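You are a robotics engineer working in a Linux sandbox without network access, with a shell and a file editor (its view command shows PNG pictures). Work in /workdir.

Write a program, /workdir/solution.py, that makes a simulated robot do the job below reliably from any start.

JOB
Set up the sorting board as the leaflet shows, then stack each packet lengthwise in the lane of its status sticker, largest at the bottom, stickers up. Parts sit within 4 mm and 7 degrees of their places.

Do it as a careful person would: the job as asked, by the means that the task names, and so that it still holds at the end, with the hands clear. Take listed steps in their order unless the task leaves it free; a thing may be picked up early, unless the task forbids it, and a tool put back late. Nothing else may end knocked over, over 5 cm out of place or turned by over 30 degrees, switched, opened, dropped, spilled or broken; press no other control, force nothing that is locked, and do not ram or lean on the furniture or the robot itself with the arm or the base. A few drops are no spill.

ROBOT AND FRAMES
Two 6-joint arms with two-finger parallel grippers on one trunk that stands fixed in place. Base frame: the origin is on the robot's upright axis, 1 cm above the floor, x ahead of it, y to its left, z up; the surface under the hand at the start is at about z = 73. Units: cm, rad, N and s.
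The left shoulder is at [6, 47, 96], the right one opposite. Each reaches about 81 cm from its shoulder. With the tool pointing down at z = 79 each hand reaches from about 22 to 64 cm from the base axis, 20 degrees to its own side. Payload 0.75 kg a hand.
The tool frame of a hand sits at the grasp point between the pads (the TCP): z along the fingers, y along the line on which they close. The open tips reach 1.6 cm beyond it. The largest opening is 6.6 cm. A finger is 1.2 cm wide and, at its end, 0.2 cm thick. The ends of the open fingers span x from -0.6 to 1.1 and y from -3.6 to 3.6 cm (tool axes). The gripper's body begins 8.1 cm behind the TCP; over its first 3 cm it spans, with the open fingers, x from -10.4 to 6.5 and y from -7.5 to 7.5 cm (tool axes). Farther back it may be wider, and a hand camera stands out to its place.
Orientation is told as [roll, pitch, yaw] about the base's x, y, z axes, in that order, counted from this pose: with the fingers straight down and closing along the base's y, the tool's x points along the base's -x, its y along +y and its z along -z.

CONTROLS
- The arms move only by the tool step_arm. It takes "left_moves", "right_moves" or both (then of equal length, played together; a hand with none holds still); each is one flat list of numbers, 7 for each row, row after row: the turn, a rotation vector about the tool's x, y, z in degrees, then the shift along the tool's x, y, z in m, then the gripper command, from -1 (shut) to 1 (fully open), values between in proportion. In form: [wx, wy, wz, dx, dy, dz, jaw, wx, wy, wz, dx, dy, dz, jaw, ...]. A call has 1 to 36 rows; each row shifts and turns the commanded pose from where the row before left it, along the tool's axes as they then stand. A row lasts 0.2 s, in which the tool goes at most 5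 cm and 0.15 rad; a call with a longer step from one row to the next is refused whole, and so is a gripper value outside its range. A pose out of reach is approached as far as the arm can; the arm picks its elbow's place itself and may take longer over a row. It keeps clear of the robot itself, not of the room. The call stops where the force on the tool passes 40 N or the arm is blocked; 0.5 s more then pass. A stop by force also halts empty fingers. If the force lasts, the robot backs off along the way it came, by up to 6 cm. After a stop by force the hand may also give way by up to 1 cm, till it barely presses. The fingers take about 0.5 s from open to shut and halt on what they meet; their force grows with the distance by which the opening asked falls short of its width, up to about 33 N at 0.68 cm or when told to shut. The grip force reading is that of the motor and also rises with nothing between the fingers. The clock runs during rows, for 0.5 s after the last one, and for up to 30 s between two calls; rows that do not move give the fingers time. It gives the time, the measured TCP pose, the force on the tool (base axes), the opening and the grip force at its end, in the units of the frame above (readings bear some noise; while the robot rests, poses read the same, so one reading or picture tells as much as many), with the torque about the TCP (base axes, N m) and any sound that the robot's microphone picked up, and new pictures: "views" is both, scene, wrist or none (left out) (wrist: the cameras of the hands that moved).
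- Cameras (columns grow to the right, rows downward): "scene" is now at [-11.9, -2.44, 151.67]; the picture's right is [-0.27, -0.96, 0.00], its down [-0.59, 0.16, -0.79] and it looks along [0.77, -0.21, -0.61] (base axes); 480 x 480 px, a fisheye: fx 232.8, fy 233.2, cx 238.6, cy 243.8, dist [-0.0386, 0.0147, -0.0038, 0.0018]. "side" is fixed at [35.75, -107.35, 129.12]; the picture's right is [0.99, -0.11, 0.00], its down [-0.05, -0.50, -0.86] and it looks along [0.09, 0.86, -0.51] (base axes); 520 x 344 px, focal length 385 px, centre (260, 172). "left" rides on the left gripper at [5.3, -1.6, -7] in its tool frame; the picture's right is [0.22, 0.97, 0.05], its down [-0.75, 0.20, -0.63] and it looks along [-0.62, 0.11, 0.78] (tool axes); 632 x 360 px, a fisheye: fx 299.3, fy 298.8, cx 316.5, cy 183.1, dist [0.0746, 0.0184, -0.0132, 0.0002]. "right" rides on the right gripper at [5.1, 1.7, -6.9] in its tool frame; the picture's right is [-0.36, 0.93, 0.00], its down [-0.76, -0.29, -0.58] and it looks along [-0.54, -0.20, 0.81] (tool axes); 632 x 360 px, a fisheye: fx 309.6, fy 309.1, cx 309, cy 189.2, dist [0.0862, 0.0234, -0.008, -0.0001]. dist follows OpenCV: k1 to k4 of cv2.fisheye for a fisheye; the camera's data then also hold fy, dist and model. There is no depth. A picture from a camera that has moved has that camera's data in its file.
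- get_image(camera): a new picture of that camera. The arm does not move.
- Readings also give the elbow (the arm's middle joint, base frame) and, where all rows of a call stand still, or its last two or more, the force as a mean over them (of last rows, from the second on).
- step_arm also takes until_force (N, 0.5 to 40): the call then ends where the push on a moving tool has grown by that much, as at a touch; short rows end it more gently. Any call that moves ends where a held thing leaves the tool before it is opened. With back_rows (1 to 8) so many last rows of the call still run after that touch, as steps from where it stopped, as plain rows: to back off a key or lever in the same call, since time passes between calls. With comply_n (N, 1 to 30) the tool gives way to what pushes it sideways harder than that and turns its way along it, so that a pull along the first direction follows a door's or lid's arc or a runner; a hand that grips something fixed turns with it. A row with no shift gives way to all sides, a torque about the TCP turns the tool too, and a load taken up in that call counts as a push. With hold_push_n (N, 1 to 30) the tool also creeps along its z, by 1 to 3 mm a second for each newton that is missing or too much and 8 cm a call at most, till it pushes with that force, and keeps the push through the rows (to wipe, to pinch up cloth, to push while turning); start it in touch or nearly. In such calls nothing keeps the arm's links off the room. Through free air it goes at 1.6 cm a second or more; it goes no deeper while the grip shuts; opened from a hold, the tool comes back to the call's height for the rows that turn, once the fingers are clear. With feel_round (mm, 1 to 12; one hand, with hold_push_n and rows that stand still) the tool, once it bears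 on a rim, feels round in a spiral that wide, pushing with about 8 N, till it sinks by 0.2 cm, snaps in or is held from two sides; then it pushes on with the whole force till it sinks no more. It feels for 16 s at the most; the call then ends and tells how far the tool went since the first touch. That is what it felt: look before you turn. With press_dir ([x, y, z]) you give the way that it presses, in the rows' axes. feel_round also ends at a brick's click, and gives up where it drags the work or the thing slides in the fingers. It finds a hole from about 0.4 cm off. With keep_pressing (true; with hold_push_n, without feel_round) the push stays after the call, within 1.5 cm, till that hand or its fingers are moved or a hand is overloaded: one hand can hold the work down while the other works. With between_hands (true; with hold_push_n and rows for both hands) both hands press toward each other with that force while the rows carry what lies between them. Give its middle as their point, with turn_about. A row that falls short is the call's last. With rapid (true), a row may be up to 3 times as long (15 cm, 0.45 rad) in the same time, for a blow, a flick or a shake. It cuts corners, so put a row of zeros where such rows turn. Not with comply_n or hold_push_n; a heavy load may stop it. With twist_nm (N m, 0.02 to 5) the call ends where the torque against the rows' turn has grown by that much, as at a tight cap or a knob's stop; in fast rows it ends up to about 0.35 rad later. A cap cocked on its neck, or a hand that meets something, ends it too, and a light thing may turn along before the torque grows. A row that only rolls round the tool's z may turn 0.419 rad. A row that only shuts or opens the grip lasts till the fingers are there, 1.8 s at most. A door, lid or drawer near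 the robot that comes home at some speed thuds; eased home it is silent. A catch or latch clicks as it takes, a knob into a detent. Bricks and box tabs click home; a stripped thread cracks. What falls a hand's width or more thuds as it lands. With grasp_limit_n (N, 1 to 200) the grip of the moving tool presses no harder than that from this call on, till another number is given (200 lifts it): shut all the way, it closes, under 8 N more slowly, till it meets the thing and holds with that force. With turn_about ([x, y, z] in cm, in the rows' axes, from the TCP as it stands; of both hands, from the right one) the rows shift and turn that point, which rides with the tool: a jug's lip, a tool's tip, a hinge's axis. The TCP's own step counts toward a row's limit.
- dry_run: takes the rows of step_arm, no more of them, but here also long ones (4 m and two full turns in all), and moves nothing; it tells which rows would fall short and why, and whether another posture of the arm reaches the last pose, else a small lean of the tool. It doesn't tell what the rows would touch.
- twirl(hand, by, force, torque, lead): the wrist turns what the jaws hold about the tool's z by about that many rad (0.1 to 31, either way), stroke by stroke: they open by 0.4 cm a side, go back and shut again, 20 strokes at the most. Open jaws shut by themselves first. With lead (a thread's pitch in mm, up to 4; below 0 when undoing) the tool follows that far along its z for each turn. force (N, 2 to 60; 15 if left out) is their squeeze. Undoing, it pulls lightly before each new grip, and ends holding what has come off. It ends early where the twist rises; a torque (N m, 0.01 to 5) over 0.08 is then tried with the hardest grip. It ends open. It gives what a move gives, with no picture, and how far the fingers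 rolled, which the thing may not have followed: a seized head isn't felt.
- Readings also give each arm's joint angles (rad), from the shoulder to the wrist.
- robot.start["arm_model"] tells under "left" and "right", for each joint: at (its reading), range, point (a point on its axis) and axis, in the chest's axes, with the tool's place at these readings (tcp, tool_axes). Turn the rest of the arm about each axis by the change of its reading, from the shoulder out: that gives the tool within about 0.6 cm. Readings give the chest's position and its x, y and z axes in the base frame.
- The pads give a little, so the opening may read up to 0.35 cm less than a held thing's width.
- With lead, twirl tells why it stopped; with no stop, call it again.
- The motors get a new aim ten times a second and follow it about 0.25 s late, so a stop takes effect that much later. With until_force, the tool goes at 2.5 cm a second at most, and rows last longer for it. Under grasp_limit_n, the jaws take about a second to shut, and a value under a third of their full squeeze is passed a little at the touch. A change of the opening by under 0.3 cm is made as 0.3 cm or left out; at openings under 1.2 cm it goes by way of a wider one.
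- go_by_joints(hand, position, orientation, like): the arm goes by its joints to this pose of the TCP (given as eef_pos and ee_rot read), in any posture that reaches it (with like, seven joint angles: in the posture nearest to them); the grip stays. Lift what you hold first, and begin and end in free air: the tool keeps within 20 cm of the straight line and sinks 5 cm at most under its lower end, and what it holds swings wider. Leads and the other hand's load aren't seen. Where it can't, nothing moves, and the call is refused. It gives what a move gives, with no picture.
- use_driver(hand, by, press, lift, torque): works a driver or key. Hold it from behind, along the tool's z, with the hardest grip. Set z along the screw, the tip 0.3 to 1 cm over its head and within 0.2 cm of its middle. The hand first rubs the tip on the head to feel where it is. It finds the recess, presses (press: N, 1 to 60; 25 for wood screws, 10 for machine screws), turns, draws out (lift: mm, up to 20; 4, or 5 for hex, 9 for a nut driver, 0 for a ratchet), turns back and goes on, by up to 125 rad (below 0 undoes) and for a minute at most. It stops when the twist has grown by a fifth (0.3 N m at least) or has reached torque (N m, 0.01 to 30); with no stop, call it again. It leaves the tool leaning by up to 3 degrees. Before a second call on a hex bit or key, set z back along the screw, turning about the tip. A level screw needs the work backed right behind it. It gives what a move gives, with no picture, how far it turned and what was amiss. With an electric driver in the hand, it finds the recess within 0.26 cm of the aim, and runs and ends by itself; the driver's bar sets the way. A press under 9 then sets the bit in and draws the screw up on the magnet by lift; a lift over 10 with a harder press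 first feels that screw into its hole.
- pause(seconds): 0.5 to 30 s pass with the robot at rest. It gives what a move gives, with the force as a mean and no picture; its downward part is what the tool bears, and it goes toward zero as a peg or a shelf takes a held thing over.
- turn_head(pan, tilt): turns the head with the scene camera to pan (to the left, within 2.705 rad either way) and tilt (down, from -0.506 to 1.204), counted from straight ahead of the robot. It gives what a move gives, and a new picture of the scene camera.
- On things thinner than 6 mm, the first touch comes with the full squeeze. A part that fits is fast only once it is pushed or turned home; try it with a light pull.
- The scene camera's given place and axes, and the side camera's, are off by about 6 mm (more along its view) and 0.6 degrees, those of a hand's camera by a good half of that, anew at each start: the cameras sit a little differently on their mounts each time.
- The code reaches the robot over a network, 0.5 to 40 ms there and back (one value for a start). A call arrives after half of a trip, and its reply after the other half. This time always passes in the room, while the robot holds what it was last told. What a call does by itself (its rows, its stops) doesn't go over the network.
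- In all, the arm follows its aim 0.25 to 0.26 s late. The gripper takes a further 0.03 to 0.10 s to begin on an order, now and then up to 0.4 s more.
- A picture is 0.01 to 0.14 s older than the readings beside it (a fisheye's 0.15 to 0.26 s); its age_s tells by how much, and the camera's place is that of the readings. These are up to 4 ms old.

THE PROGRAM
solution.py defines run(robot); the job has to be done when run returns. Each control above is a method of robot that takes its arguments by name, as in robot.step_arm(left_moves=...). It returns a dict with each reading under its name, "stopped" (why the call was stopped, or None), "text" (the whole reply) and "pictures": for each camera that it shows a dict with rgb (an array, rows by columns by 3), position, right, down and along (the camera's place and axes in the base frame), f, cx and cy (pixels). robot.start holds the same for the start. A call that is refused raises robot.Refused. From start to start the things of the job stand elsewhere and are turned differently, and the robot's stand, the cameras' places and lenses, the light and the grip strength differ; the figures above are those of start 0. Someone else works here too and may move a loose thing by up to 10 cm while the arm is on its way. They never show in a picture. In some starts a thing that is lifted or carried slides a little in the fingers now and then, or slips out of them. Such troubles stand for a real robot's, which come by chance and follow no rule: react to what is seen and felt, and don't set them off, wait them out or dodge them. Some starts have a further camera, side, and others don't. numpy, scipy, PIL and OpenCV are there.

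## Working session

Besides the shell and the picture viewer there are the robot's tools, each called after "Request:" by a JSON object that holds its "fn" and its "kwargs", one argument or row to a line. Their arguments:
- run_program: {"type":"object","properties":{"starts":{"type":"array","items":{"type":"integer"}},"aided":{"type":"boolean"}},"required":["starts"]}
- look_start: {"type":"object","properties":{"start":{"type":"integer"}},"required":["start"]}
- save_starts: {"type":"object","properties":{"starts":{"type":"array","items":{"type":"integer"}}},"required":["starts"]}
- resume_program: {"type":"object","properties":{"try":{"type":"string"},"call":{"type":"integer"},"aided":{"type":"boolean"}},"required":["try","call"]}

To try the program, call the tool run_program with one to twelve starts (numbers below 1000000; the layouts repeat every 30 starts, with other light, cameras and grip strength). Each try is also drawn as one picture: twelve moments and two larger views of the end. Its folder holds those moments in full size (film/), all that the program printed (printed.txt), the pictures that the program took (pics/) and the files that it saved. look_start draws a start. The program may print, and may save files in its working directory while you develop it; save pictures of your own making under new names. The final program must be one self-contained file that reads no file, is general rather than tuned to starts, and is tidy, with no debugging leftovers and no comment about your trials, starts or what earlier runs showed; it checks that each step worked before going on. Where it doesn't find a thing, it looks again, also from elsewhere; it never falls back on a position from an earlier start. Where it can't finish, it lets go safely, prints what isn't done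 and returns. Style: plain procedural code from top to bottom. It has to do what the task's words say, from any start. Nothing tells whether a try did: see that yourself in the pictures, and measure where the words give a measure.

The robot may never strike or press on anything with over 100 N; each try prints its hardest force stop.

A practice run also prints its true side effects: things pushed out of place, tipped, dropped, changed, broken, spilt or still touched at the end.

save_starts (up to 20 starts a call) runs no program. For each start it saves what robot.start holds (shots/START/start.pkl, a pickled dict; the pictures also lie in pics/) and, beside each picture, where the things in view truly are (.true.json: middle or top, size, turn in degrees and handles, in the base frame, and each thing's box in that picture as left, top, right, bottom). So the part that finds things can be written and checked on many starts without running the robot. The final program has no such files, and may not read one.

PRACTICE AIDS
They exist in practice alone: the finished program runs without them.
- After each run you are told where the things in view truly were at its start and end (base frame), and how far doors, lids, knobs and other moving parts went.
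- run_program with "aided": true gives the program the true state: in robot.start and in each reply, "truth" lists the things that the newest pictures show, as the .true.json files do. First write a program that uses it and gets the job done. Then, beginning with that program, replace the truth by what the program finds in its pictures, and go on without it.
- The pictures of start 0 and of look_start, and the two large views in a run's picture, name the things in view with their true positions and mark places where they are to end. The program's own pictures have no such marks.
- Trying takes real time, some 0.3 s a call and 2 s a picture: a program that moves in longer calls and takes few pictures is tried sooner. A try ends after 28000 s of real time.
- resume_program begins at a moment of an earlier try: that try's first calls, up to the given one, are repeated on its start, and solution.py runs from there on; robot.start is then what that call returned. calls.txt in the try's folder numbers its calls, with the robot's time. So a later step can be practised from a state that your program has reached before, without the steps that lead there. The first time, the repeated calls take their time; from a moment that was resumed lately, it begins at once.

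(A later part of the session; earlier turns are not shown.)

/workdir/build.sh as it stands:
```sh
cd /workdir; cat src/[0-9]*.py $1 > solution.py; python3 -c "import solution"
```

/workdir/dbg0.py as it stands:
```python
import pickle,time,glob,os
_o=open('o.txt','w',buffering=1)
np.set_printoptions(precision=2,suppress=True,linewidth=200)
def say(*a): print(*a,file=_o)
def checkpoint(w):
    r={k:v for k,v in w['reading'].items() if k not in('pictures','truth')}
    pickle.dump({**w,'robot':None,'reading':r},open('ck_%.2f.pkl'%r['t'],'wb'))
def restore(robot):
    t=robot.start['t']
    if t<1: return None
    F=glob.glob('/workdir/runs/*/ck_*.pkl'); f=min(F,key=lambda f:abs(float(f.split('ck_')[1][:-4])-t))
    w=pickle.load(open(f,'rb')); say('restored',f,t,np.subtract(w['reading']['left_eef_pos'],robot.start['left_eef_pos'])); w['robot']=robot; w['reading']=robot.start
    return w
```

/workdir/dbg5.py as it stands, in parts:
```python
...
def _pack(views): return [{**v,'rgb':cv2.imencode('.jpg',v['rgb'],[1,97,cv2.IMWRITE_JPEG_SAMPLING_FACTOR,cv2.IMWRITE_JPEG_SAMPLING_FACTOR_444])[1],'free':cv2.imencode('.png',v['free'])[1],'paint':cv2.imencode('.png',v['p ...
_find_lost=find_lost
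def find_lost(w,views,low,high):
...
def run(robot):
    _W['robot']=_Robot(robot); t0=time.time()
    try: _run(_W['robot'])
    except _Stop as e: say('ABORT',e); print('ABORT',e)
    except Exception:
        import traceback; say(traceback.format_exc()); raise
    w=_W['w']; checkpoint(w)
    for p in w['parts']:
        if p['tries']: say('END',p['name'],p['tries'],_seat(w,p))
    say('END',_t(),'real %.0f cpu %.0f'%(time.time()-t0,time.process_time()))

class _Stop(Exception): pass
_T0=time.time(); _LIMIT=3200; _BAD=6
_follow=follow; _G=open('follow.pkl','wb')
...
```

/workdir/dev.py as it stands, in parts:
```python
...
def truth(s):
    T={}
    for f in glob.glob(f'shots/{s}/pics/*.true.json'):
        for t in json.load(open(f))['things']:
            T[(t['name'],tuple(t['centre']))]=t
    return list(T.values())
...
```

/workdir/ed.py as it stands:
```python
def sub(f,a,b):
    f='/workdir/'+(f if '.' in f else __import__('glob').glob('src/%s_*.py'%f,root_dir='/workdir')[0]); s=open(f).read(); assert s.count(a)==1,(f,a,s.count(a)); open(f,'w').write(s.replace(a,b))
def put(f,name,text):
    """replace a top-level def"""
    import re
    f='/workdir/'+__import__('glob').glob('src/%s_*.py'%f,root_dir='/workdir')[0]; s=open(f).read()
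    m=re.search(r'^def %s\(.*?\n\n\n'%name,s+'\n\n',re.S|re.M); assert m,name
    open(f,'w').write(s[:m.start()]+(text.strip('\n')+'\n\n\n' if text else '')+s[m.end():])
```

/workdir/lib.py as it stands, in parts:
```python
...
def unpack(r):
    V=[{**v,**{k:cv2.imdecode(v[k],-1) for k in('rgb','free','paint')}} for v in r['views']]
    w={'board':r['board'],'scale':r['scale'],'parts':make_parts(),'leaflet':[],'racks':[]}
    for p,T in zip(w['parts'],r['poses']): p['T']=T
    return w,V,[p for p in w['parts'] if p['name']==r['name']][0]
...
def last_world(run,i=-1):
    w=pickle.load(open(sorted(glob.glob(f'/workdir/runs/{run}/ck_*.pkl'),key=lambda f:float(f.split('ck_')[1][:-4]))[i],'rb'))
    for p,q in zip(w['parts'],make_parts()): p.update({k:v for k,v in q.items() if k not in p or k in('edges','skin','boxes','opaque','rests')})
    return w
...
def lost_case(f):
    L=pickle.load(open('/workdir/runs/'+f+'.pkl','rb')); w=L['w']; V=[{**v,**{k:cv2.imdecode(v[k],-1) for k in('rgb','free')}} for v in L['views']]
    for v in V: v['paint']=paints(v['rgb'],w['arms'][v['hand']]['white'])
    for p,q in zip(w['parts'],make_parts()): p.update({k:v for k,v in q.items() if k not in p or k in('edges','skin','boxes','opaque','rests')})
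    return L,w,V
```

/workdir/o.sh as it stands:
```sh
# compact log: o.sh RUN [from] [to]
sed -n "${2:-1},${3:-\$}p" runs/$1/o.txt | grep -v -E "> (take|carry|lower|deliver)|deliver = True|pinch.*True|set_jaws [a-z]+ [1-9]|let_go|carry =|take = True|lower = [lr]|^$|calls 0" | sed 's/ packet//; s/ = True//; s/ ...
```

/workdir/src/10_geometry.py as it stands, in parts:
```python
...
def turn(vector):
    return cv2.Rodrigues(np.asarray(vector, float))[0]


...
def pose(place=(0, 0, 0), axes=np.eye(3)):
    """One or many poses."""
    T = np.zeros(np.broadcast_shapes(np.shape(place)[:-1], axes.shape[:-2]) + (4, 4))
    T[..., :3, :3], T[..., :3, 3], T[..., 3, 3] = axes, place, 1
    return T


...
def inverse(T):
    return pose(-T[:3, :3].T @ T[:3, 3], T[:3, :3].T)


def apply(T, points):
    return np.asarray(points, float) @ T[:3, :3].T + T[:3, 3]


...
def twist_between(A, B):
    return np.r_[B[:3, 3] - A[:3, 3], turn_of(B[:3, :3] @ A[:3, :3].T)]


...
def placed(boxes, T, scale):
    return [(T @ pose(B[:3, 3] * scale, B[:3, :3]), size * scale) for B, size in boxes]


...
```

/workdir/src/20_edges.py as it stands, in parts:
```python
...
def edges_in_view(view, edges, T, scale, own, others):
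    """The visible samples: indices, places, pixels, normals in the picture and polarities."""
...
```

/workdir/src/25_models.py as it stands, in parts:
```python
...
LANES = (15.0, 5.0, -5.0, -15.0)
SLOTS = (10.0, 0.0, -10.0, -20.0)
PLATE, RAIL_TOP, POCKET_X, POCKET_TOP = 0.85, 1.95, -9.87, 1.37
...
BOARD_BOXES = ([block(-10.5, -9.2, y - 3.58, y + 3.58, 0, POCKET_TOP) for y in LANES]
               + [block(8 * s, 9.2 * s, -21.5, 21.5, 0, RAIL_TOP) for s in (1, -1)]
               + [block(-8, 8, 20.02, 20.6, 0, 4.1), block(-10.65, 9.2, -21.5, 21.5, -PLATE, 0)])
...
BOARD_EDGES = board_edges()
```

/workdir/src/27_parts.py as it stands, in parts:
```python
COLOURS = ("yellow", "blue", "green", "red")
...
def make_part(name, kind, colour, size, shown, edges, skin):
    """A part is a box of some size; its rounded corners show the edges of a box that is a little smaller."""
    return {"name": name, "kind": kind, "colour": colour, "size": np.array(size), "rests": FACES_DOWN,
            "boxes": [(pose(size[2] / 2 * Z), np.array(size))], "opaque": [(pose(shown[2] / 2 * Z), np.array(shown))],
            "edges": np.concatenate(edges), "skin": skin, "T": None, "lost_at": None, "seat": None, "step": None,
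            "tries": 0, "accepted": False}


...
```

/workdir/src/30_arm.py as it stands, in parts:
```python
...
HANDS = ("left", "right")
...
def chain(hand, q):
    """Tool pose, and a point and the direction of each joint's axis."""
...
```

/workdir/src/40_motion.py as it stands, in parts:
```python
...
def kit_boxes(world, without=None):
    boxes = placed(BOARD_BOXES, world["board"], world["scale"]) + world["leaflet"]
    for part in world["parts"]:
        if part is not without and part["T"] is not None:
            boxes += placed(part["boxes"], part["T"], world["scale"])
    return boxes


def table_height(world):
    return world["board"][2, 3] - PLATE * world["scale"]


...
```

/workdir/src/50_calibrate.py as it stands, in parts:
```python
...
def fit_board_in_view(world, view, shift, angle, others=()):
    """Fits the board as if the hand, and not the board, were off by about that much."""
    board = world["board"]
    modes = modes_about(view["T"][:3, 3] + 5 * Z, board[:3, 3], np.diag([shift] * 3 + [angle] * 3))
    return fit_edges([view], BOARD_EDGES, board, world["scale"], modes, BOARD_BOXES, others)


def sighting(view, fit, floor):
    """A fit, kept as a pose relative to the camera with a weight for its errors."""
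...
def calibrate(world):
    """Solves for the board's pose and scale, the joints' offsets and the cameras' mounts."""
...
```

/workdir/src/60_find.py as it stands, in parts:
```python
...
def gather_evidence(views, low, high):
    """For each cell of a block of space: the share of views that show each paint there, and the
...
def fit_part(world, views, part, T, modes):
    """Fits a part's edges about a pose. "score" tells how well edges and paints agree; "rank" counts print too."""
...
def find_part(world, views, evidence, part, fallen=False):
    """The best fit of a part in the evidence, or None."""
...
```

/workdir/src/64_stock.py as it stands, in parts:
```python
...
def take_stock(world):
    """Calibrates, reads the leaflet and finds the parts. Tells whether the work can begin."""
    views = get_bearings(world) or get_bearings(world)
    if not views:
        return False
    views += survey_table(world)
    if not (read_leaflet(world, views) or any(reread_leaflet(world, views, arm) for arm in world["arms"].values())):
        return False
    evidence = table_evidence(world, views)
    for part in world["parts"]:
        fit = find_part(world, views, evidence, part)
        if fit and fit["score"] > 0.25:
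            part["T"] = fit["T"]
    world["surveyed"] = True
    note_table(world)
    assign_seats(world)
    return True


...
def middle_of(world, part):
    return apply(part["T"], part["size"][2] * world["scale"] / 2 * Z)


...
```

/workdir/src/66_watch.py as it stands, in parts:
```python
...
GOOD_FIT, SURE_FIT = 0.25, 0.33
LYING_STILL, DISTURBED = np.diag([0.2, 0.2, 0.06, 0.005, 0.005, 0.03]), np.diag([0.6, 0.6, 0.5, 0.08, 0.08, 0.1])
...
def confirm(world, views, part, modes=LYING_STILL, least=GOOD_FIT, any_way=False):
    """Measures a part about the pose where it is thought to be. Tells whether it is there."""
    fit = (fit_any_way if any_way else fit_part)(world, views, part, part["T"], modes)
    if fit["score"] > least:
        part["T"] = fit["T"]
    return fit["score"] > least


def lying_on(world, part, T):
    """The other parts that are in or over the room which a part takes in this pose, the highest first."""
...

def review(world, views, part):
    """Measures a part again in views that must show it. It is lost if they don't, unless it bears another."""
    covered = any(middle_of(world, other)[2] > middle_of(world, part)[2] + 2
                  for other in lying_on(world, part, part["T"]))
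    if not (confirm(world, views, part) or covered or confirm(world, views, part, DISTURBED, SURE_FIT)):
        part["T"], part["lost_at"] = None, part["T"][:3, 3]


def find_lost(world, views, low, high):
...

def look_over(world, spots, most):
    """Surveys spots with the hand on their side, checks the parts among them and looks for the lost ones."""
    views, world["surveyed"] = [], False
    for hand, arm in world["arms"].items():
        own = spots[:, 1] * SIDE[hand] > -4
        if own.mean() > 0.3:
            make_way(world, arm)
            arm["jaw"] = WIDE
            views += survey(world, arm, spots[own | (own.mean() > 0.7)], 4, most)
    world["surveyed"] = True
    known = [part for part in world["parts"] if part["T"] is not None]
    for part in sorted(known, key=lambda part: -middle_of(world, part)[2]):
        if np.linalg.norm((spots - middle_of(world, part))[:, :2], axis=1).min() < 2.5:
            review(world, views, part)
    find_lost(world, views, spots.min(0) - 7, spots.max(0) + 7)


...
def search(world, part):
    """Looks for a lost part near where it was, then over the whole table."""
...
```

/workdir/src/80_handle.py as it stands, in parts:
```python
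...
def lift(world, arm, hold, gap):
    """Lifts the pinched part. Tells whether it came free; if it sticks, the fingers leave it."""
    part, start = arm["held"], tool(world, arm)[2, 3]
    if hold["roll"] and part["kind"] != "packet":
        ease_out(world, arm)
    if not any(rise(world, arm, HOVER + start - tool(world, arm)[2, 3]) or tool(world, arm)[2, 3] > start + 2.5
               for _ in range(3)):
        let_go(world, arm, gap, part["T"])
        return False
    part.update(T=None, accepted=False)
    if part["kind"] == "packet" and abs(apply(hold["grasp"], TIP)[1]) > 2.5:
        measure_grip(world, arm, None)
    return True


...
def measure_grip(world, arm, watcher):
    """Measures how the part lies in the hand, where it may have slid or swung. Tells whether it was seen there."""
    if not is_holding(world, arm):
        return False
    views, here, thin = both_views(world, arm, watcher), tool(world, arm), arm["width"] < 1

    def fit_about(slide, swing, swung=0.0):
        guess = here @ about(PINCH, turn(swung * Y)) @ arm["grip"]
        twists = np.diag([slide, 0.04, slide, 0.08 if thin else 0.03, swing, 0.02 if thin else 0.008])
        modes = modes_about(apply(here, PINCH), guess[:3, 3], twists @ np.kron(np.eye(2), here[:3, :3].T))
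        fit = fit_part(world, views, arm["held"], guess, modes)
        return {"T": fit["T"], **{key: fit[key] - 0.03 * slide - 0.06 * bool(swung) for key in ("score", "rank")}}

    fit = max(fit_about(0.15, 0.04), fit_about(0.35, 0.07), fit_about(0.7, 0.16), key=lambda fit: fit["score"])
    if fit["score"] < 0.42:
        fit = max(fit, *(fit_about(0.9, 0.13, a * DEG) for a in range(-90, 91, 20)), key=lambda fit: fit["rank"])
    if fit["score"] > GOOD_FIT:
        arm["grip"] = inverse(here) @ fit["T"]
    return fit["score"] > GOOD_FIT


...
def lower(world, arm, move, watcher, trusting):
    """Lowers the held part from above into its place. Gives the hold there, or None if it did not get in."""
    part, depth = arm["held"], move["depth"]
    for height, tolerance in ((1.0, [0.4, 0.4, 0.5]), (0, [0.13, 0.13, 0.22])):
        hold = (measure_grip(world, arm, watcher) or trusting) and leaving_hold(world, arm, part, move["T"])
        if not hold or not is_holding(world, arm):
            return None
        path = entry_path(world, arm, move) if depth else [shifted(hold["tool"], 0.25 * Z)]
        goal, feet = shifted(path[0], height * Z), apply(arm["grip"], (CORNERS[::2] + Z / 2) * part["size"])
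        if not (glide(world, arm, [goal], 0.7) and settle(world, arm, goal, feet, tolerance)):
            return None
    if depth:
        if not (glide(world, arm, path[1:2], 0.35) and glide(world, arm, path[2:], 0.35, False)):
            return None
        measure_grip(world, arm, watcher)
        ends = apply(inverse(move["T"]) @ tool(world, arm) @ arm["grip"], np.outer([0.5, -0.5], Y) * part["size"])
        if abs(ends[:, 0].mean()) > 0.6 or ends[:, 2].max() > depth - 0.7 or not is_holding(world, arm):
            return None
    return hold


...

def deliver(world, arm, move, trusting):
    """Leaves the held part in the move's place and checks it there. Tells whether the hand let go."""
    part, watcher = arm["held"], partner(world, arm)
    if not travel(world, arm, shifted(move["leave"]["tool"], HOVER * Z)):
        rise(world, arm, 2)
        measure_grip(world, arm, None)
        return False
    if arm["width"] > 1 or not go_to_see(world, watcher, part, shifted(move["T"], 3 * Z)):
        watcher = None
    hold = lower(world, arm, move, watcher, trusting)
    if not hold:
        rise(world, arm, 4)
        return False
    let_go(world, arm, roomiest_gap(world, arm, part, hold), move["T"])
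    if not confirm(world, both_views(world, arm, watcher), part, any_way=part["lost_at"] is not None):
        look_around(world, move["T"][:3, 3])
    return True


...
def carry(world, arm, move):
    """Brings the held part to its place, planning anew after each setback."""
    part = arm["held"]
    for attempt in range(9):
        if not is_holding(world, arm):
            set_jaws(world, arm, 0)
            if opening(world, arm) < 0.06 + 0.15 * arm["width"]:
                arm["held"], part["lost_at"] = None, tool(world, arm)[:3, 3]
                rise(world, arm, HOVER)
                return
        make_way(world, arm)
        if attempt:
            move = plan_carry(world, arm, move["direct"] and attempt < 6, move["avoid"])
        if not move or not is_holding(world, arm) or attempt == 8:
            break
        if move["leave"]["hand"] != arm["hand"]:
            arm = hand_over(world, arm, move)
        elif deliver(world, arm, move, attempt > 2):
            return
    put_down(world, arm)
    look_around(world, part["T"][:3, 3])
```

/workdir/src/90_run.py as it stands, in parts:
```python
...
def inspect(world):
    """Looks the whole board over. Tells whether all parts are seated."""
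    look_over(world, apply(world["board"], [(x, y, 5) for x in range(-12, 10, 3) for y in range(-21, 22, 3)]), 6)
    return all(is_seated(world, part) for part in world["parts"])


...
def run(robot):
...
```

```bash
cd /workdir && cat > e1.py <<'E'
from ed import *
sub('80','if fit["score"] < 0.42:','if fit["score"] < (0.42 if watcher else 0.28):')
sub('80','def deliver(world, arm, move, trusting):','def deliver(world, arm, move, attempt):')
sub('80','if arm["width"] > 1 or not go_to_see','if (arm["width"] > 1 and not attempt) or not go_to_see')
sub('80','hold = lower(world, arm, move, watcher, trusting)','hold = lower(world, arm, move, watcher, attempt > 2)')
sub('80','deliver(world, arm, move, attempt > 2)','deliver(world, arm, move, attempt)')
sub('80','part.update(T=None, accepted=False)','part.update(T=None, missed_in=None, accepted=False)')
sub('27','''"T": None, "lost_at": None, "seat": None, "step": None,
            "tries": 0,''','''"T": None, "lost_at": None, "missed_in": None, "seat": None,
            "step": None, "tries": 0,''')
put('66','review','''
def review(world, views, part):
    """Measures a part again in views that must show it. It is lost if they don't, unless it bears another."""
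    covered = any(middle_of(world, other)[2] > middle_of(world, part)[2] + 2
                  for other in lying_on(world, part, part["T"]))
    if not (confirm(world, views, part) or covered or confirm(world, views, part, DISTURBED, SURE_FIT)):
        part.update(T=None, lost_at=part["T"][:3, 3], missed_in=part["T"])
''')
put('66','find_lost','''
def find_anywhere(world, views, evidence, part):
    """The pose of a part that stands on the table or lies in any way, or None."""
    fits = [(fit["rank"] - 0.4 * least, fit["T"]) for fit, least in
            ((find_part(world, views, evidence, part), GOOD_FIT),
             (find_part(world, views, evidence, part, True), SURE_FIT)) if fit and fit["score"] > least]
    return max(fits, key=lambda fit: fit[0], default=(0, None))[1]


def find_lost(world, views, low, high):
    """Looks for the lost parts in a region, the highest first, since it may only have hidden the others."""
    lost = [part for part in world["parts"] if part["T"] is None]
    if not lost:
        return
    evidence = gather_evidence(views, (*low[:2], table_height(world)), (*high[:2], table_height(world) + 15))
    for part in sorted(lost, key=lambda part: -np.inf if part["missed_in"] is None else -part["missed_in"][2, 3]):
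        if part["missed_in"] is not None:
            part["T"] = part["missed_in"]
            review(world, views, part)
        if part["T"] is None:
            part["T"] = find_anywhere(world, views, evidence, part)
''')
E
python3 e1.py; cat > m74.py <<'E'
from lib import *
L,w,V=lost_case('021_start45/lost_568')
w0=[w for w in (last_world('021_start45',i) for i in (-2,))][0]
for p,q in zip(w['parts'],w0['parts']):
    if p['T'] is None: p['missed_in']=w['board']@p['seat']; print(p['name'])
find_lost(w,V,L['low'],L['high'])
for p in w['parts']:
    if p['missed_in'] is not None: print(p['name'],p['T'] is not None and twist_between(w['board']@p['seat'],p['T']))
E
python3 m74.py; sh o.sh 021_start41 1150 1190 | grep -v fit | cut -c1-110 | tail -22
```

```text
large green packet
medium green packet
small green packet
large green packet [-0.02  -0.075  0.002 -0.004 -0.001 -0.003]
medium green packet [-0.201  0.04   0.005  0.009  0.003  0.003]
small green packet [-3.33   0.034  0.053  0.029  0.002 -0.013]
758 confirm small yellow seat mm [-0.2 -1.9 1.4] deg 0.3
758 confirm medium red seat mm [0.3 -0.7 -0.3] deg 0.2
758 confirm medium green seat mm [-3.3 -1.5 -0.2] deg 0.7
758 confirm small blue seat mm [-2.3 -1.4 1.3] deg 0.5
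758 confirm medium yellow seat mm [-0.5 -2.4 1. ] deg 0.4
758 confirm green sign seat mm [-0.4 -0.3 0.4] deg 0.9
758 confirm red sign seat mm [-0.7 0.6 0.2] deg 0.9
758 confirm yellow sign seat mm [-0.8 -0.8 1. ] deg 2.4
758 confirm blue sign seat mm [0.2 -0.6 2.4] deg 0.6
758 confirm divider 2 seat mm [-1.4 -0.2 -0.3] deg 0.2
758 confirm divider 3 seat mm [-2.3 -0.3 0.9] deg 0.3
758 confirm divider 1 seat mm [-0.3 -0.2 0.3] deg 0.4
758 confirm divider 4 seat mm [-0.5 -0.3 0.2] deg 0.5
758 confirm large red seat mm [0.4 -0.8 0.7] deg 0.5
758 confirm large blue seat mm [-2.7 -0.6 0.8] deg 0.6
758 confirm large green seat mm [-1.1 0.6 0.7] deg 0.7
758 confirm large yellow seat mm [-2.1 -1.2 1.1] deg 0.4
758 inspect = False 
758 > clearing_move medium green
758 PLAN small green False move(r[l22 tip[0. -0.6 1.4] r0 c0.6] -> r[l22 tip[0. -0.6 1.4] r0 c0.6] at [35. -38
758 clearing_move = 
```

```bash
cd /workdir && cat > m75.py <<'E'
import re,glob,sys,numpy as np
np.set_printoptions(precision=1,suppress=True,linewidth=170)
A={}
for d in sorted(sum((glob.glob('runs/%s*'%a) for a in sys.argv[1:]),[])):
    L=open(d+'/o.txt').read().split('\n'); last={}; ins=False; settle=None; fitz=None; end={}
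    num=lambda l:np.array(re.search(r'mm \[(.*?)\]',l).group(1).split(),float)
    for i,l in enumerate(L):
        if '> inspect' in l: ins=True
        if ' inspect =' in l: break
        if ' settle ' in l: settle=num(l)
        m=re.search(r'confirm (.*?) = True seat',l)
        if m and not ins and 'deliver = True' in L[i+1]: last[m.group(1)]=(num(l),settle)
        if m and ins and m.group(1) in last: A.setdefault(m.group(1).split()[0] if 'sign' not in l else 'sign',[]).append(np.r_[last[m.group(1)][1],last[m.group(1)][0],num(l)])
for k,a in A.items():
    a=np.array(a); print(k,len(a),'mean',a.mean(0),'sd',a.std(0),'diff sd',(a[:,6:]-a[:,3:6]).std(0),'max',np.sort(np.linalg.norm(a[:,6:8],axis=1))[-4:],'corr',[round(np.corrcoef(a[:,j],a[:,6+j])[0,1],2) for j in (0,1)])
E
python3 m75.py 016 017 018 021
```

```text
small 32 mean [-0.  -0.  -0.2 -0.2 -0.  -0.2 -0.4 -0.2  0.3] sd [0.6 0.5 1.  1.1 0.8 0.4 1.5 0.9 0.7] diff sd [0.9 0.5 0.7] max [2.7 3.  3.3 3.6] corr [np.float64(0.3), np.float64(0.46)]
medium 24 mean [-0.1  0.  -0.3 -0.3  0.2 -0.5 -0.2  0.2  0.1] sd [0.6 0.6 0.9 0.8 0.9 0.3 1.3 1.4 0.6] diff sd [0.8 0.8 0.7] max [2.8 2.8 3.  3.6] corr [np.float64(0.18), np.float64(0.79)]
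sign 32 mean [-0.1 -0.1  0.1 -0.   0.3  0.2 -0.  -0.1  0. ] sd [0.7 0.7 0.9 0.5 0.7 0.9 0.5 0.6 1. ] diff sd [0.6 0.8 1.2] max [1.  1.1 1.2 1.8] corr [np.float64(-0.06), np.float64(-0.06)]
divider 32 mean [-0.1 -0.  -0.2  0.7 -0.2  0.   0.4 -0.1 -0.2] sd [0.6 0.6 0.9 0.8 0.5 0.7 1.3 0.5 0.7] diff sd [1.1 0.4 1.1] max [2.3 2.3 2.6 2.8] corr [np.float64(-0.17), np.float64(-0.12)]
large 32 mean [ 0.  -0.1 -0.1 -0.3 -0.  -0.1 -0.3 -0.2  0.2] sd [0.6 0.6 1.  0.9 0.8 0.4 1.4 1.  0.7] diff sd [0.9 0.6 0.6] max [2.6 2.6 2.8 2.8] corr [np.float64(0.24), np.float64(0.74)]
```

```bash
cd /workdir && ls runs/021_start41 | grep -v -E "^ck_|^lost_"; ls runs/021_start41/film; head -c 600 runs/021_start41/printed.txt; ls m*.py | tr '\n' ' '; grep -l "truly" *.py
```

```text
calls.txt
film
film.png
fits.pkl
follow.pkl
o.txt
pics
printed.txt
solution.py
00_0s.png
01_53s.png
02_115s.png
03_196s.png
04_355s.png
05_552s.png
06_777s.png
07_1014s.png
08_1250s.png
09_1541s.png
10_1910s.png
11_2320s.png
m1.py m10.py m11.py m12.py m13.py m14.py m15.py m16.py m17.py m18.py m19.py m2.py m20.py m21.py m22.py m23.py m24.py m25.py m26.py m27.py m28.py m29.py m3.py m30.py m31.py m32.py m33.py m34.py m35.py m36.py m37.py m38.py m4.py m40.py m41.py m42.py m43.py m44.py m45.py m46.py m47.py m48.py m49.py m5.py m50.py m51.py m52.py m53.py m54.py m55.py m56.py m57.py m58.py m59.py m6.py m60.py m61.py m62.py m63.py m64.py m65.py m7.py m70.py m71.py m72.py m73.py m74.py m75.py m8.py m9.py 
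```

View /workdir/runs/021_start41/film.png

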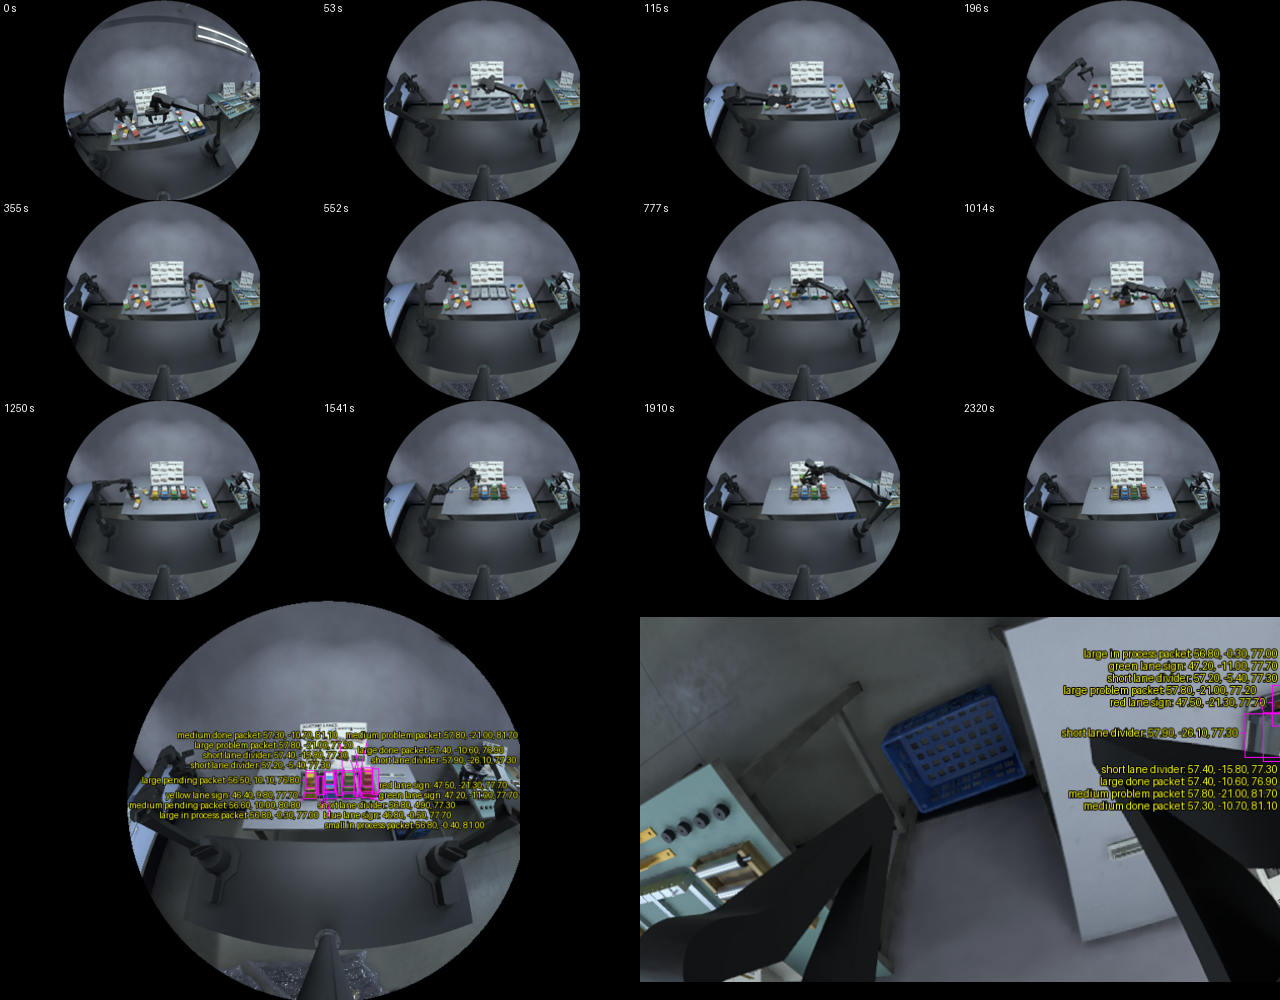

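```bash
cd /workdir && cat > truth.txt <<'E'
021_start39 54.8 0.5 56.0 -20.2 54.2 10.8 55.4 -9.8 43.5 15.4 44.2 5.0 44.8 -5.3 45.5 -15.7 55.0 -4.5 55.4 -15.1 54.3 5.6 53.7 16.0 53.9 16.0 55.6 -14.9 55.0 -4.7 54.4 5.8
021_start40 55.8 5.0 53.6 -14.4 54.7 -4.6 52.5 -24.0 46.7 10.9 45.6 1.3 44.5 -8.4 43.4 -18.1 53.9 -9.6 53.0 -19.2 55.1 0.1 56.3 9.9 56.2 9.8 52.9 -19.3 53.9 -9.6 54.9 0.2
021_start41 56.8 4.9 57.9 -26.1 57.2 -5.4 57.4 -15.8 46.4 9.8 46.8 -0.5 47.2 -11.0 47.5 -21.3 57.4 -10.6 57.8 -21.0 56.8 -0.3 56.5 10.1 56.6 10.0 57.8 -21.0 57.3 -10.7 56.8 -0.4
021_start42 52.4 -17.5 53.0 -37.6 52.1 -7.4 52.8 -27.5 42.0 -2.7 42.3 -12.7 42.7 -22.8 43.0 -32.9 52.6 -22.5 52.7 -32.5 52.2 -12.3 52.0 -2.4 51.7 -2.3 52.7 -32.4 52.4 -22.4 52.0 -12.4
021_start44 56.7 8.2 57.5 -20.4 56.8 -1.4 57.1 -10.9 47.0 12.6 47.3 3.2 47.6 -6.4 47.9 -16.0 56.9 -6.0 57.4 -15.6 56.6 3.3 56.4 13.0 56.5 13.0 57.5 -15.5 57.1 -6.0 56.7 3.5
021_start45 50.7 -12.3 51.8 -31.2 51.3 -21.7 52.5 -40.7 41.0 -8.3 41.6 -17.7 42.3 -27.1 42.9 -36.5 51.5 -26.6 52.2 -36.0 51.0 -17.1 50.3 -7.7 50.3 -7.7 52.1 -35.8 51.4 -26.5 nan nan
E
cat > m76.py <<'E'
from lib import *
import sys
from scipy.optimize import least_squares
N=['large green','large red','large blue','large yellow','medium yellow','medium red','medium green','small blue']; A=[]
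for l in open('truth.txt'):
    run,*v=l.split()
    if not run.startswith(tuple(sys.argv[1:])): continue
    P=np.array(v,float).reshape(-1,2); D=P[:4][np.argsort(-P[:4,1])]; S=P[4:8]
    try: w=last_world(run); k0=w['scale']
    except Exception: w=None; k0=None
    loc=lambda x,Q:(Q-x[:2])@turn(x[2]*Z)[:2,:2]
    f=lambda x:np.r_[((loc(x,D)-x[3]*np.c_[[0]*4,SLOTS])/[.14,.045]).ravel(),((loc(x,S)-x[3]*np.c_[[POCKET_X]*4,LANES])/[.055,.06]).ravel(),(x[3]-k0)/.002 if k0 else 0]
    x=least_squares(f,[55,0,0,1]).x
    E=np.array([loc(x,q)-x[3]*np.array([0,LANES[COLOURS.index(n.split()[1])]]) for n,q in zip(N,P[8:])])*10
    print(run,'k %.3f'%x[3],' '.join('%.1f,%.1f'%tuple(e) for e in E),'div',(loc(x,D)[:,0]*10).round(1),'max %.1f'%np.nanmax(np.linalg.norm(E,axis=1)))
    if w: M=np.array([[(inverse(w['board'])@p['T']-p['seat'])[:2,3]*10 for p in w['parts'] if p['name']==n+' packet' and p['T'] is not None] or [[np.nan]*2] for n in N])[:,0]; M[np.abs(M)>9]=np.nan; A.append(np.c_[E,M,M-E])
if A: A=np.concatenate(A); print('true, own, diff: mean',np.nanmean(A,0).round(2),'sd',np.nanstd(A,0).round(2))
E
python3 m76.py 021
```

```text
021_start39 k 1.037 -0.4,1.8 -3.0,-0.6 -1.0,-0.6 -0.4,-0.1 1.6,-0.2 -0.9,1.3 -0.5,-0.2 0.2,1.3 div [ 1.3  0.8  0.3 -0.3] max 3.1
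021_start40 k 0.975 -1.6,-1.2 0.2,-0.2 -0.6,-1.0 0.3,0.3 -0.6,-0.9 -0.7,-1.3 -1.6,-1.2 -2.7,-0.2 div [0.9 0.7 0.8 0.6] max 2.7
021_start41 k 1.035 0.4,-0.1 0.8,-0.7 -2.1,-0.5 -1.5,0.0 -0.5,-1.0 0.8,-0.7 -0.6,-1.1 -2.1,-1.5 div [-0.3  0.2 -1.4  0.1] max 2.6
021_start42 k 1.005 0.2,-0.1 -2.1,0.5 -0.5,1.4 0.7,-0.1 -2.2,1.0 -2.0,1.5 -1.8,1.0 -2.5,0.5 div [ 0.1 -0.2  0.6 -0.7] max 2.6
021_start44 k 0.954 -1.1,1.3 0.9,0.6 -1.2,-1.1 -0.2,0.5 0.8,0.5 2.0,1.6 0.9,1.2 -0.1,0.9 div [ 1.3 -0.7 -0.6  0.4] max 2.5
021_start45 k 0.946 -0.9,-1.2 -0.3,-0.8 0.5,-0.6 -0.1,-0.9 -0.1,-0.9 -1.1,1.2 -1.8,-0.1 nan,nan div [ 0.8  0.4 -1.  -0.5] max 1.8
true, own, diff: mean [-0.6  -0.01 -0.45  0.21  0.13  0.22] sd [1.15 0.93 1.19 1.08 0.55 0.89]
```

```bash
cd /workdir && sed -e "s/A.setdefault(m.group(1).split()\[0\] if 'sign' not in l else 'sign',\[\])/A.setdefault(m.group(1),[])/" -e '/^for k,a in A/,$d' m75.py > m77.py && cat >> m77.py <<'E'
for k,a in sorted(A.items()):
    if 'packet' in k: a=np.array(a); d=a[:,6:]-a[:,3:6]; print('%14s'%k[:-7],'dx',d[:,0],'%.1f'%d[:,0].mean(),'dy',d[:,1],'dz %.1f'%d[:,2].mean())
E
python3 m77.py 016 017 018 021
```

```text
    large blue dx [ 0.5 -1.9  0.2 -0.2 -0.2 -2.  -0.8 -0.3] -0.6 dy [-0.3  0.7  1.2 -0.3  0.5 -0.4 -0.1 -1.3] dz 0.0
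   large green dx [ 0.9  0.   0.4  0.7  0.2 -1.8 -0.2 -0.1] 0.0 dy [-0.9  0.8 -0.1  0.1  0.5  0.5 -0.3  0.7] dz 0.5
     large red dx [ 0.6  1.5  1.2  0.9  0.6 -0.5 -1.   0.8] 0.5 dy [-0.4  0.4 -0.5 -0.7 -0.2 -0.5  0.6 -0.1] dz 0.4
  large yellow dx [ 1.4 -0.3 -0.3  0.5  0.  -0.8  0.1 -0.1] 0.1 dy [-0.6 -1.3  0.5 -0.9 -0.3 -0.9 -0.2 -0.4] dz 0.3
  medium green dx [ 0.7 -0.6  0.1  1.  -0.9 -2.1 -0.9  0.1] -0.3 dy [0.8 0.4 0.5 0.2 0.5 0.  0.5 0.4] dz 0.2
    medium red dx [ 0.8  1.3  0.9  1.7  0.5 -0.1 -0.6  0.8] 0.7 dy [ 0.3 -0.6 -0.1  0.6 -0.8 -0.1 -0.2  0.8] dz 0.5
 medium yellow dx [ 0.8  0.   0.2  0.8  0.1 -0.5 -0.8  0. ] 0.1 dy [-2.3 -1.3 -0.3 -0.1  1.4 -1.3  0.6 -0.9] dz 1.0
    small blue dx [ 0.9 -2.   0.6 -1.  -0.8 -2.5 -1.1 -0.1] -0.8 dy [-0.5  0.5  0.1 -0.9  0.2 -0.5  0.  -1.3] dz 0.6
   small green dx [ 0.6  0.4  0.3  1.4  0.5 -1.5  0.   0. ] 0.2 dy [-1.6 -0.2  0.1  0.1  0.1  0.4  0.  -0.5] dz 0.5
     small red dx [ 0.1 -0.5  0.9  0.9  0.3 -0.4 -1.1  0. ] 0.0 dy [-0.2  0.5 -0.5 -0.3  0.3 -0.1  0.  -0.1] dz 0.7
  small yellow dx [-0.2 -0.8 -0.1  0.1 -0.5 -0.6 -0.8 -0.5] -0.4 dy [-1.5 -0.3  0.6  0.  -0.5  0.2 -0.1 -0.7] dz 0.5
```

```bash
cd /workdir && cat > m78.py <<'E'
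from lib import *
import sys
from multiprocessing import Pool
cv2.setNumThreads(1)
def job(run):
    W=last_world(run); F=fits(run); seen=set(); S=[]
    for r in F:
        new=[i for i,v in enumerate(r['views']) if v['T'].tobytes() not in seen and v['opening']>6.3]
        if not new: continue
        w,V,p=unpack(r)
        for i in new:
            v=V[i]; seen.add(v['T'].tobytes()); others=[b for q in w['parts'] if q['T'] is not None for b in placed(q['boxes'],q['T'],w['scale'])]
            if len(edges_in_view(v,BOARD_EDGES,w['board'],w['scale'],BOARD_BOXES,others)[0])<120: continue
            f=fit_board_in_view(w,v,.15,.006,others)
            if f['support']>.55: S.append(dict(sighting(v,f,[.02]*3+[.001]*3),name=r['name'],nv=len(V),eye=v['T'][:3,3],fit=f,t=r['t']))
    pickle.dump(S,open('sight_%s.pkl'%run,'wb')); return len(S)
print(Pool(2).map(job,sys.argv[1:]))
E
OMP_NUM_THREADS=1 python3 m78.py 021_start40 021_start41 021_start42 021_start44 018_start68 018_start73; cat > m79.py <<'E'
from lib import *
import sys
def errs(W,S):
    out=[]
    for s in S:
        a=W['arms'][s['hand']]; T=chain(s['hand'],s['read']+a['offsets'])[0]; seen=s['seen'].copy(); seen[:3,3]*=W['scale']/s['scale']; B=T@a['camera']@seen
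        q=apply(inverse(W['board']),T[:3,3]); spot=np.array([0,np.clip(q[1],-15,15),3]); out.append(np.r_[(apply(inverse(W['board'])@B,spot)-spot)*10,q])
    return np.array(out)
if __name__=='__main__':
  for run in sys.argv[1:]:
    W=last_world(run); S=pickle.load(open('sight_%s.pkl'%run,'rb')); E0=errs(W,S); near=(E0[:,5]<19)&(np.abs(E0[:,3])<7)&(np.abs(E0[:,4])<22)
    W['sightings']+=[s for s,n in zip(S,near) if n][:8]; calibrate(W); E1=errs(W,S)
    for h in HANDS:
        for lab,m in (('near',near),('far',~near)):
            m=m&np.array([s['hand']==h for s in S]); print(run,h,lab,m.sum(),*[('mean',E[m,:3].mean(0).round(1).tolist(),'sd',E[m,:3].std(0).round(1).tolist()) for E in (E0,E1)])
E
python3 m79.py 021_start40 021_start41 021_start42 021_start44 018_start68 018_start73 | tr -d "'(),"
```

```text
[53, 101, 62, 66, 98, 41]
021_start40 left near 9 mean [-0.0 -0.0 -0.2] sd [0.1 0.3 0.2] mean [-0.0 0.1 -0.2] sd [0.1 0.2 0.2]
021_start40 left far 18 mean [-0.1 -0.3 -0.0] sd [0.4 0.3 0.7] mean [-0.0 -0.1 0.1] sd [0.4 0.3 0.8]
021_start40 right near 10 mean [0.1 0.4 0.2] sd [0.1 0.2 0.4] mean [-0.1 0.1 0.1] sd [0.1 0.2 0.3]
021_start40 right far 16 mean [-0.2 -0.5 -0.2] sd [0.5 0.4 0.3] mean [-0.2 -0.6 -0.2] sd [0.5 0.4 0.3]
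021_start41 left near 9 mean [0.4 0.1 0.4] sd [0.2 0.1 0.3] mean [0.0 -0.0 0.2] sd [0.1 0.1 0.3]
021_start41 left far 32 mean [-0.1 -0.3 0.1] sd [0.6 0.4 0.4] mean [-0.4 -0.2 -0.2] sd [0.5 0.3 0.4]
021_start41 right near 20 mean [0.4 0.3 0.2] sd [0.5 0.5 0.4] mean [0.3 0.4 0.1] sd [0.5 0.5 0.4]
021_start41 right far 40 mean [0.1 0.9 0.1] sd [1.2 0.8 0.8] mean [0.2 1.2 0.2] sd [1.4 0.9 0.8]
021_start42 left near 5 mean [0.2 -0.3 -0.3] sd [0.2 0.2 0.3] mean [-0.0 -0.3 -0.1] sd [0.3 0.1 0.3]
021_start42 left far 21 mean [0.2 -0.0 -0.6] sd [0.2 0.3 0.7] mean [-0.1 0.0 -0.5] sd [0.3 0.4 0.9]
021_start42 right near 14 mean [0.4 -0.1 -0.5] sd [0.3 0.2 0.6] mean [0.5 0.1 -0.5] sd [0.5 0.2 0.6]
021_start42 right far 22 mean [0.2 0.2 -0.7] sd [0.6 0.3 0.4] mean [0.3 0.5 -0.7] sd [0.8 0.4 0.4]
021_start44 left near 8 mean [-0.1 0.2 0.1] sd [0.4 0.4 0.2] mean [-0.1 0.0 0.0] sd [0.2 0.3 0.1]
021_start44 left far 26 mean [-0.1 0.1 -0.1] sd [0.6 0.6 0.6] mean [-0.1 0.1 -0.1] sd [0.5 0.5 0.6]
021_start44 right near 12 mean [-0.3 0.1 0.0] sd [0.2 0.2 0.2] mean [-0.2 0.1 0.0] sd [0.2 0.2 0.2]
021_start44 right far 20 mean [-0.0 -0.2 -0.4] sd [0.4 0.4 0.5] mean [-0.0 -0.1 -0.4] sd [0.4 0.4 0.4]
018_start68 left near 7 mean [-0.2 0.6 0.3] sd [0.4 0.5 0.3] mean [-0.3 0.7 0.2] sd [0.3 0.6 0.3]
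018_start68 left far 51 mean [-1.0 -0.8 0.2] sd [1.4 1.0 0.9] mean [-1.2 -0.9 0.2] sd [1.7 1.1 0.9]
018_start68 right near 10 mean [0.1 -0.4 -0.6] sd [0.5 0.2 0.3] mean [0.1 -0.0 -0.2] sd [0.3 0.1 0.3]
018_start68 right far 30 mean [0.3 1.0 -0.0] sd [0.5 0.7 0.5] mean [0.1 0.7 0.2] sd [0.4 0.6 0.5]
018_start73 left near 0 mean [nan nan nan] sd [nan nan nan] mean [nan nan nan] sd [nan nan nan]
018_start73 left far 13 mean [-0.1 -0.1 0.2] sd [0.3 0.3 0.3] mean [0.0 -0.2 0.3] sd [0.2 0.3 0.3]
018_start73 right near 9 mean [-0.0 0.2 -0.3] sd [0.1 0.1 0.3] mean [-0.1 0.1 0.0] sd [0.1 0.1 0.3]
018_start73 right far 19 mean [-0.0 0.0 -0.3] sd [0.3 0.4 0.6] mean [-0.1 -0.1 -0.0] sd [0.3 0.4 0.6]/workdir/m79.py:15: RuntimeWarning: Mean of empty slice.
  m=m&np.array([s['hand']==h for s in S]); print(run,h,lab,m.sum(),*[('mean',E[m,:3].mean(0).round(1).tolist(),'sd',E[m,:3].std(0).round(1).tolist()) for E in (E0,E1)])
numpy/_core/_methods.py:136: RuntimeWarning: invalid value encountered in divide
  ret = um.true_divide(
numpy/_core/_methods.py:222: RuntimeWarning: Degrees of freedom <= 0 for slice
  ret = _var(a, axis=axis, dtype=dtype, out=out, ddof=ddof,
numpy/_core/_methods.py:180: RuntimeWarning: invalid value encountered in divide
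  arrmean = um.true_divide(arrmean, div, out=arrmean,
numpy/_core/_methods.py:211: RuntimeWarning: invalid value encountered in divide
  ret = um.true_divide(
```

```bash
cd /workdir && cat > e1.py <<'E'
from ed import *
sub('66','''def look_over(''','''def align_on_board(world, view):
    """Corrects the camera's pose by the board, if the view shows enough of it."""
    fit = fit_board_in_view(world, view, 0.1, 0.005, kit_boxes(world)[len(BOARD_BOXES):])
    if fit["support"] > 0.55 and fit["count"] > 120:
        view["T"] = world["board"] @ inverse(fit["T"]) @ view["T"]
    return view


def look_over(''')
sub('66','''    world["surveyed"] = True
    known''','''    views, world["surveyed"] = [align_on_board(world, view) for view in views], True
    known''')
E
python3 e1.py; cat > m80.py <<'E'
from lib import *
import sys,re
from multiprocessing import Pool
cv2.setNumThreads(1)
def job(run):
    L=open('runs/%s/o.txt'%run).read(); n=int(re.search(r'> inspect.*?fit(\d+)',L,re.S).group(1)); w,V,p=unpack(fits(run)[n]); W=last_world(run)
    V2=[align_on_board(w,dict(v)) for v in V]; out=[]
    for p,q in zip(w['parts'][:11],W['parts']):
        m=pose(p['size'][2]/2*Z); e=lambda T:(inverse(w['board'])@T@m-q['seat']@m)[:2,3]*10
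        f1,f2=(fit_part(w,v,p,p['T'],LYING_STILL) for v in (V,V2)); out.append(np.r_[e(p['T']),e(f1['T']),e(f2['T']),f1['support'],f2['support']])
    return np.array(out)
R=Pool(2).map(job,sys.argv[1:])
for run,a in zip(sys.argv[1:],R):
    if run[:3]=='021': print(run,' '.join('%.1f,%.1f'%tuple(a[i,4:6]) for i in (2,3,1,0,4,6,5,8)),'|',' '.join('%.1f,%.1f'%tuple(a[i,0:2]) for i in (2,3,1,0,4,6,5,8)))
a=np.concatenate(R); print(a.mean(0),a.std(0),(a[:,2:4]-a[:,:2]).std(0),(a[:,4:6]-a[:,:2]).std(0),np.sort(np.linalg.norm(a[:,4:6],axis=1))[-5:]); print((np.array(R)[:,:,4:6]-np.array(R)[:,:,:2]).mean(0).T.round(1))
E
OMP_NUM_THREADS=1 python3 m80.py 021_start40 021_start41 021_start42 021_start44 018_start68 018_start73 018_start93 018_start37
```

```text
021_start40 -1.3,0.0 0.6,-0.2 -0.8,-0.6 0.2,0.2 -0.1,-1.7 -0.2,-1.5 -1.5,0.4 -2.9,0.1 | -1.5,-0.4 0.1,0.3 -0.5,-0.9 -0.0,0.6 -0.6,-0.7 -0.7,-0.8 -0.6,-0.2 -2.2,0.1
021_start41 0.0,0.6 1.6,-0.6 -2.1,-0.9 -1.7,-1.0 0.1,-2.0 1.7,-0.9 -2.0,-1.5 -1.6,-1.6 | 0.7,0.1 0.9,-0.3 -0.7,-0.2 -1.3,-0.3 -0.0,-1.1 0.4,-0.6 -1.2,-1.5 0.2,-0.9
021_start42 0.1,-0.9 -1.9,-0.3 -0.6,0.8 1.7,-0.1 -1.2,0.9 -0.8,-0.2 -1.3,0.4 -2.4,0.6 | 0.1,-0.6 -1.2,-0.5 -0.0,0.9 1.6,0.0 -0.5,0.4 -0.7,0.7 -0.8,0.8 -1.5,0.6
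021_start44 -1.5,1.0 0.9,0.5 -1.3,-1.8 0.4,-0.4 2.2,-1.2 1.8,2.7 1.1,1.9 -0.3,0.1 | -1.5,0.3 0.3,0.1 -1.4,-0.5 -0.3,0.2 1.4,-0.2 0.9,1.7 0.7,1.4 -0.5,0.8
[-0.258  0.024 -0.291 -0.141 -0.192 -0.324  0.576  0.597] [0.993 0.813 1.395 1.132 1.321 1.01  0.042 0.045] [0.858 0.712] [0.681 0.625] [2.744 2.939 3.038 3.225 3.945]
[[ 0.3 -0.4  0.1  0.5  0.3 -0.2  0.8 -0.4 -0.7  0.3  0.1]
 [-0.4 -0.4  0.1 -0.3 -0.7 -0.3 -0.3 -0.5 -0.4 -0.3 -0.3]]
```

```bash
cd /workdir && sed -i "s/'real %.0f cpu %.0f'%(time.time()-t0,time.process_time())/'real %.0f cpu %.0f MB %d'%(time.time()-t0,time.process_time(),__import__('resource').getrusage(0).ru_maxrss\/1024)/; s/_LIMIT=3200; _BAD=6/_LIMIT=4200; _BAD=12/" dbg5.py && python3 - <<'E'
from ed import *
sub('80','(0, [0.13, 0.13, 0.22])','(0, [0.11, 0.11, 0.22])')
E
sh build.sh "dbg0.py dbg5.py"
```

```text
(no output)
```

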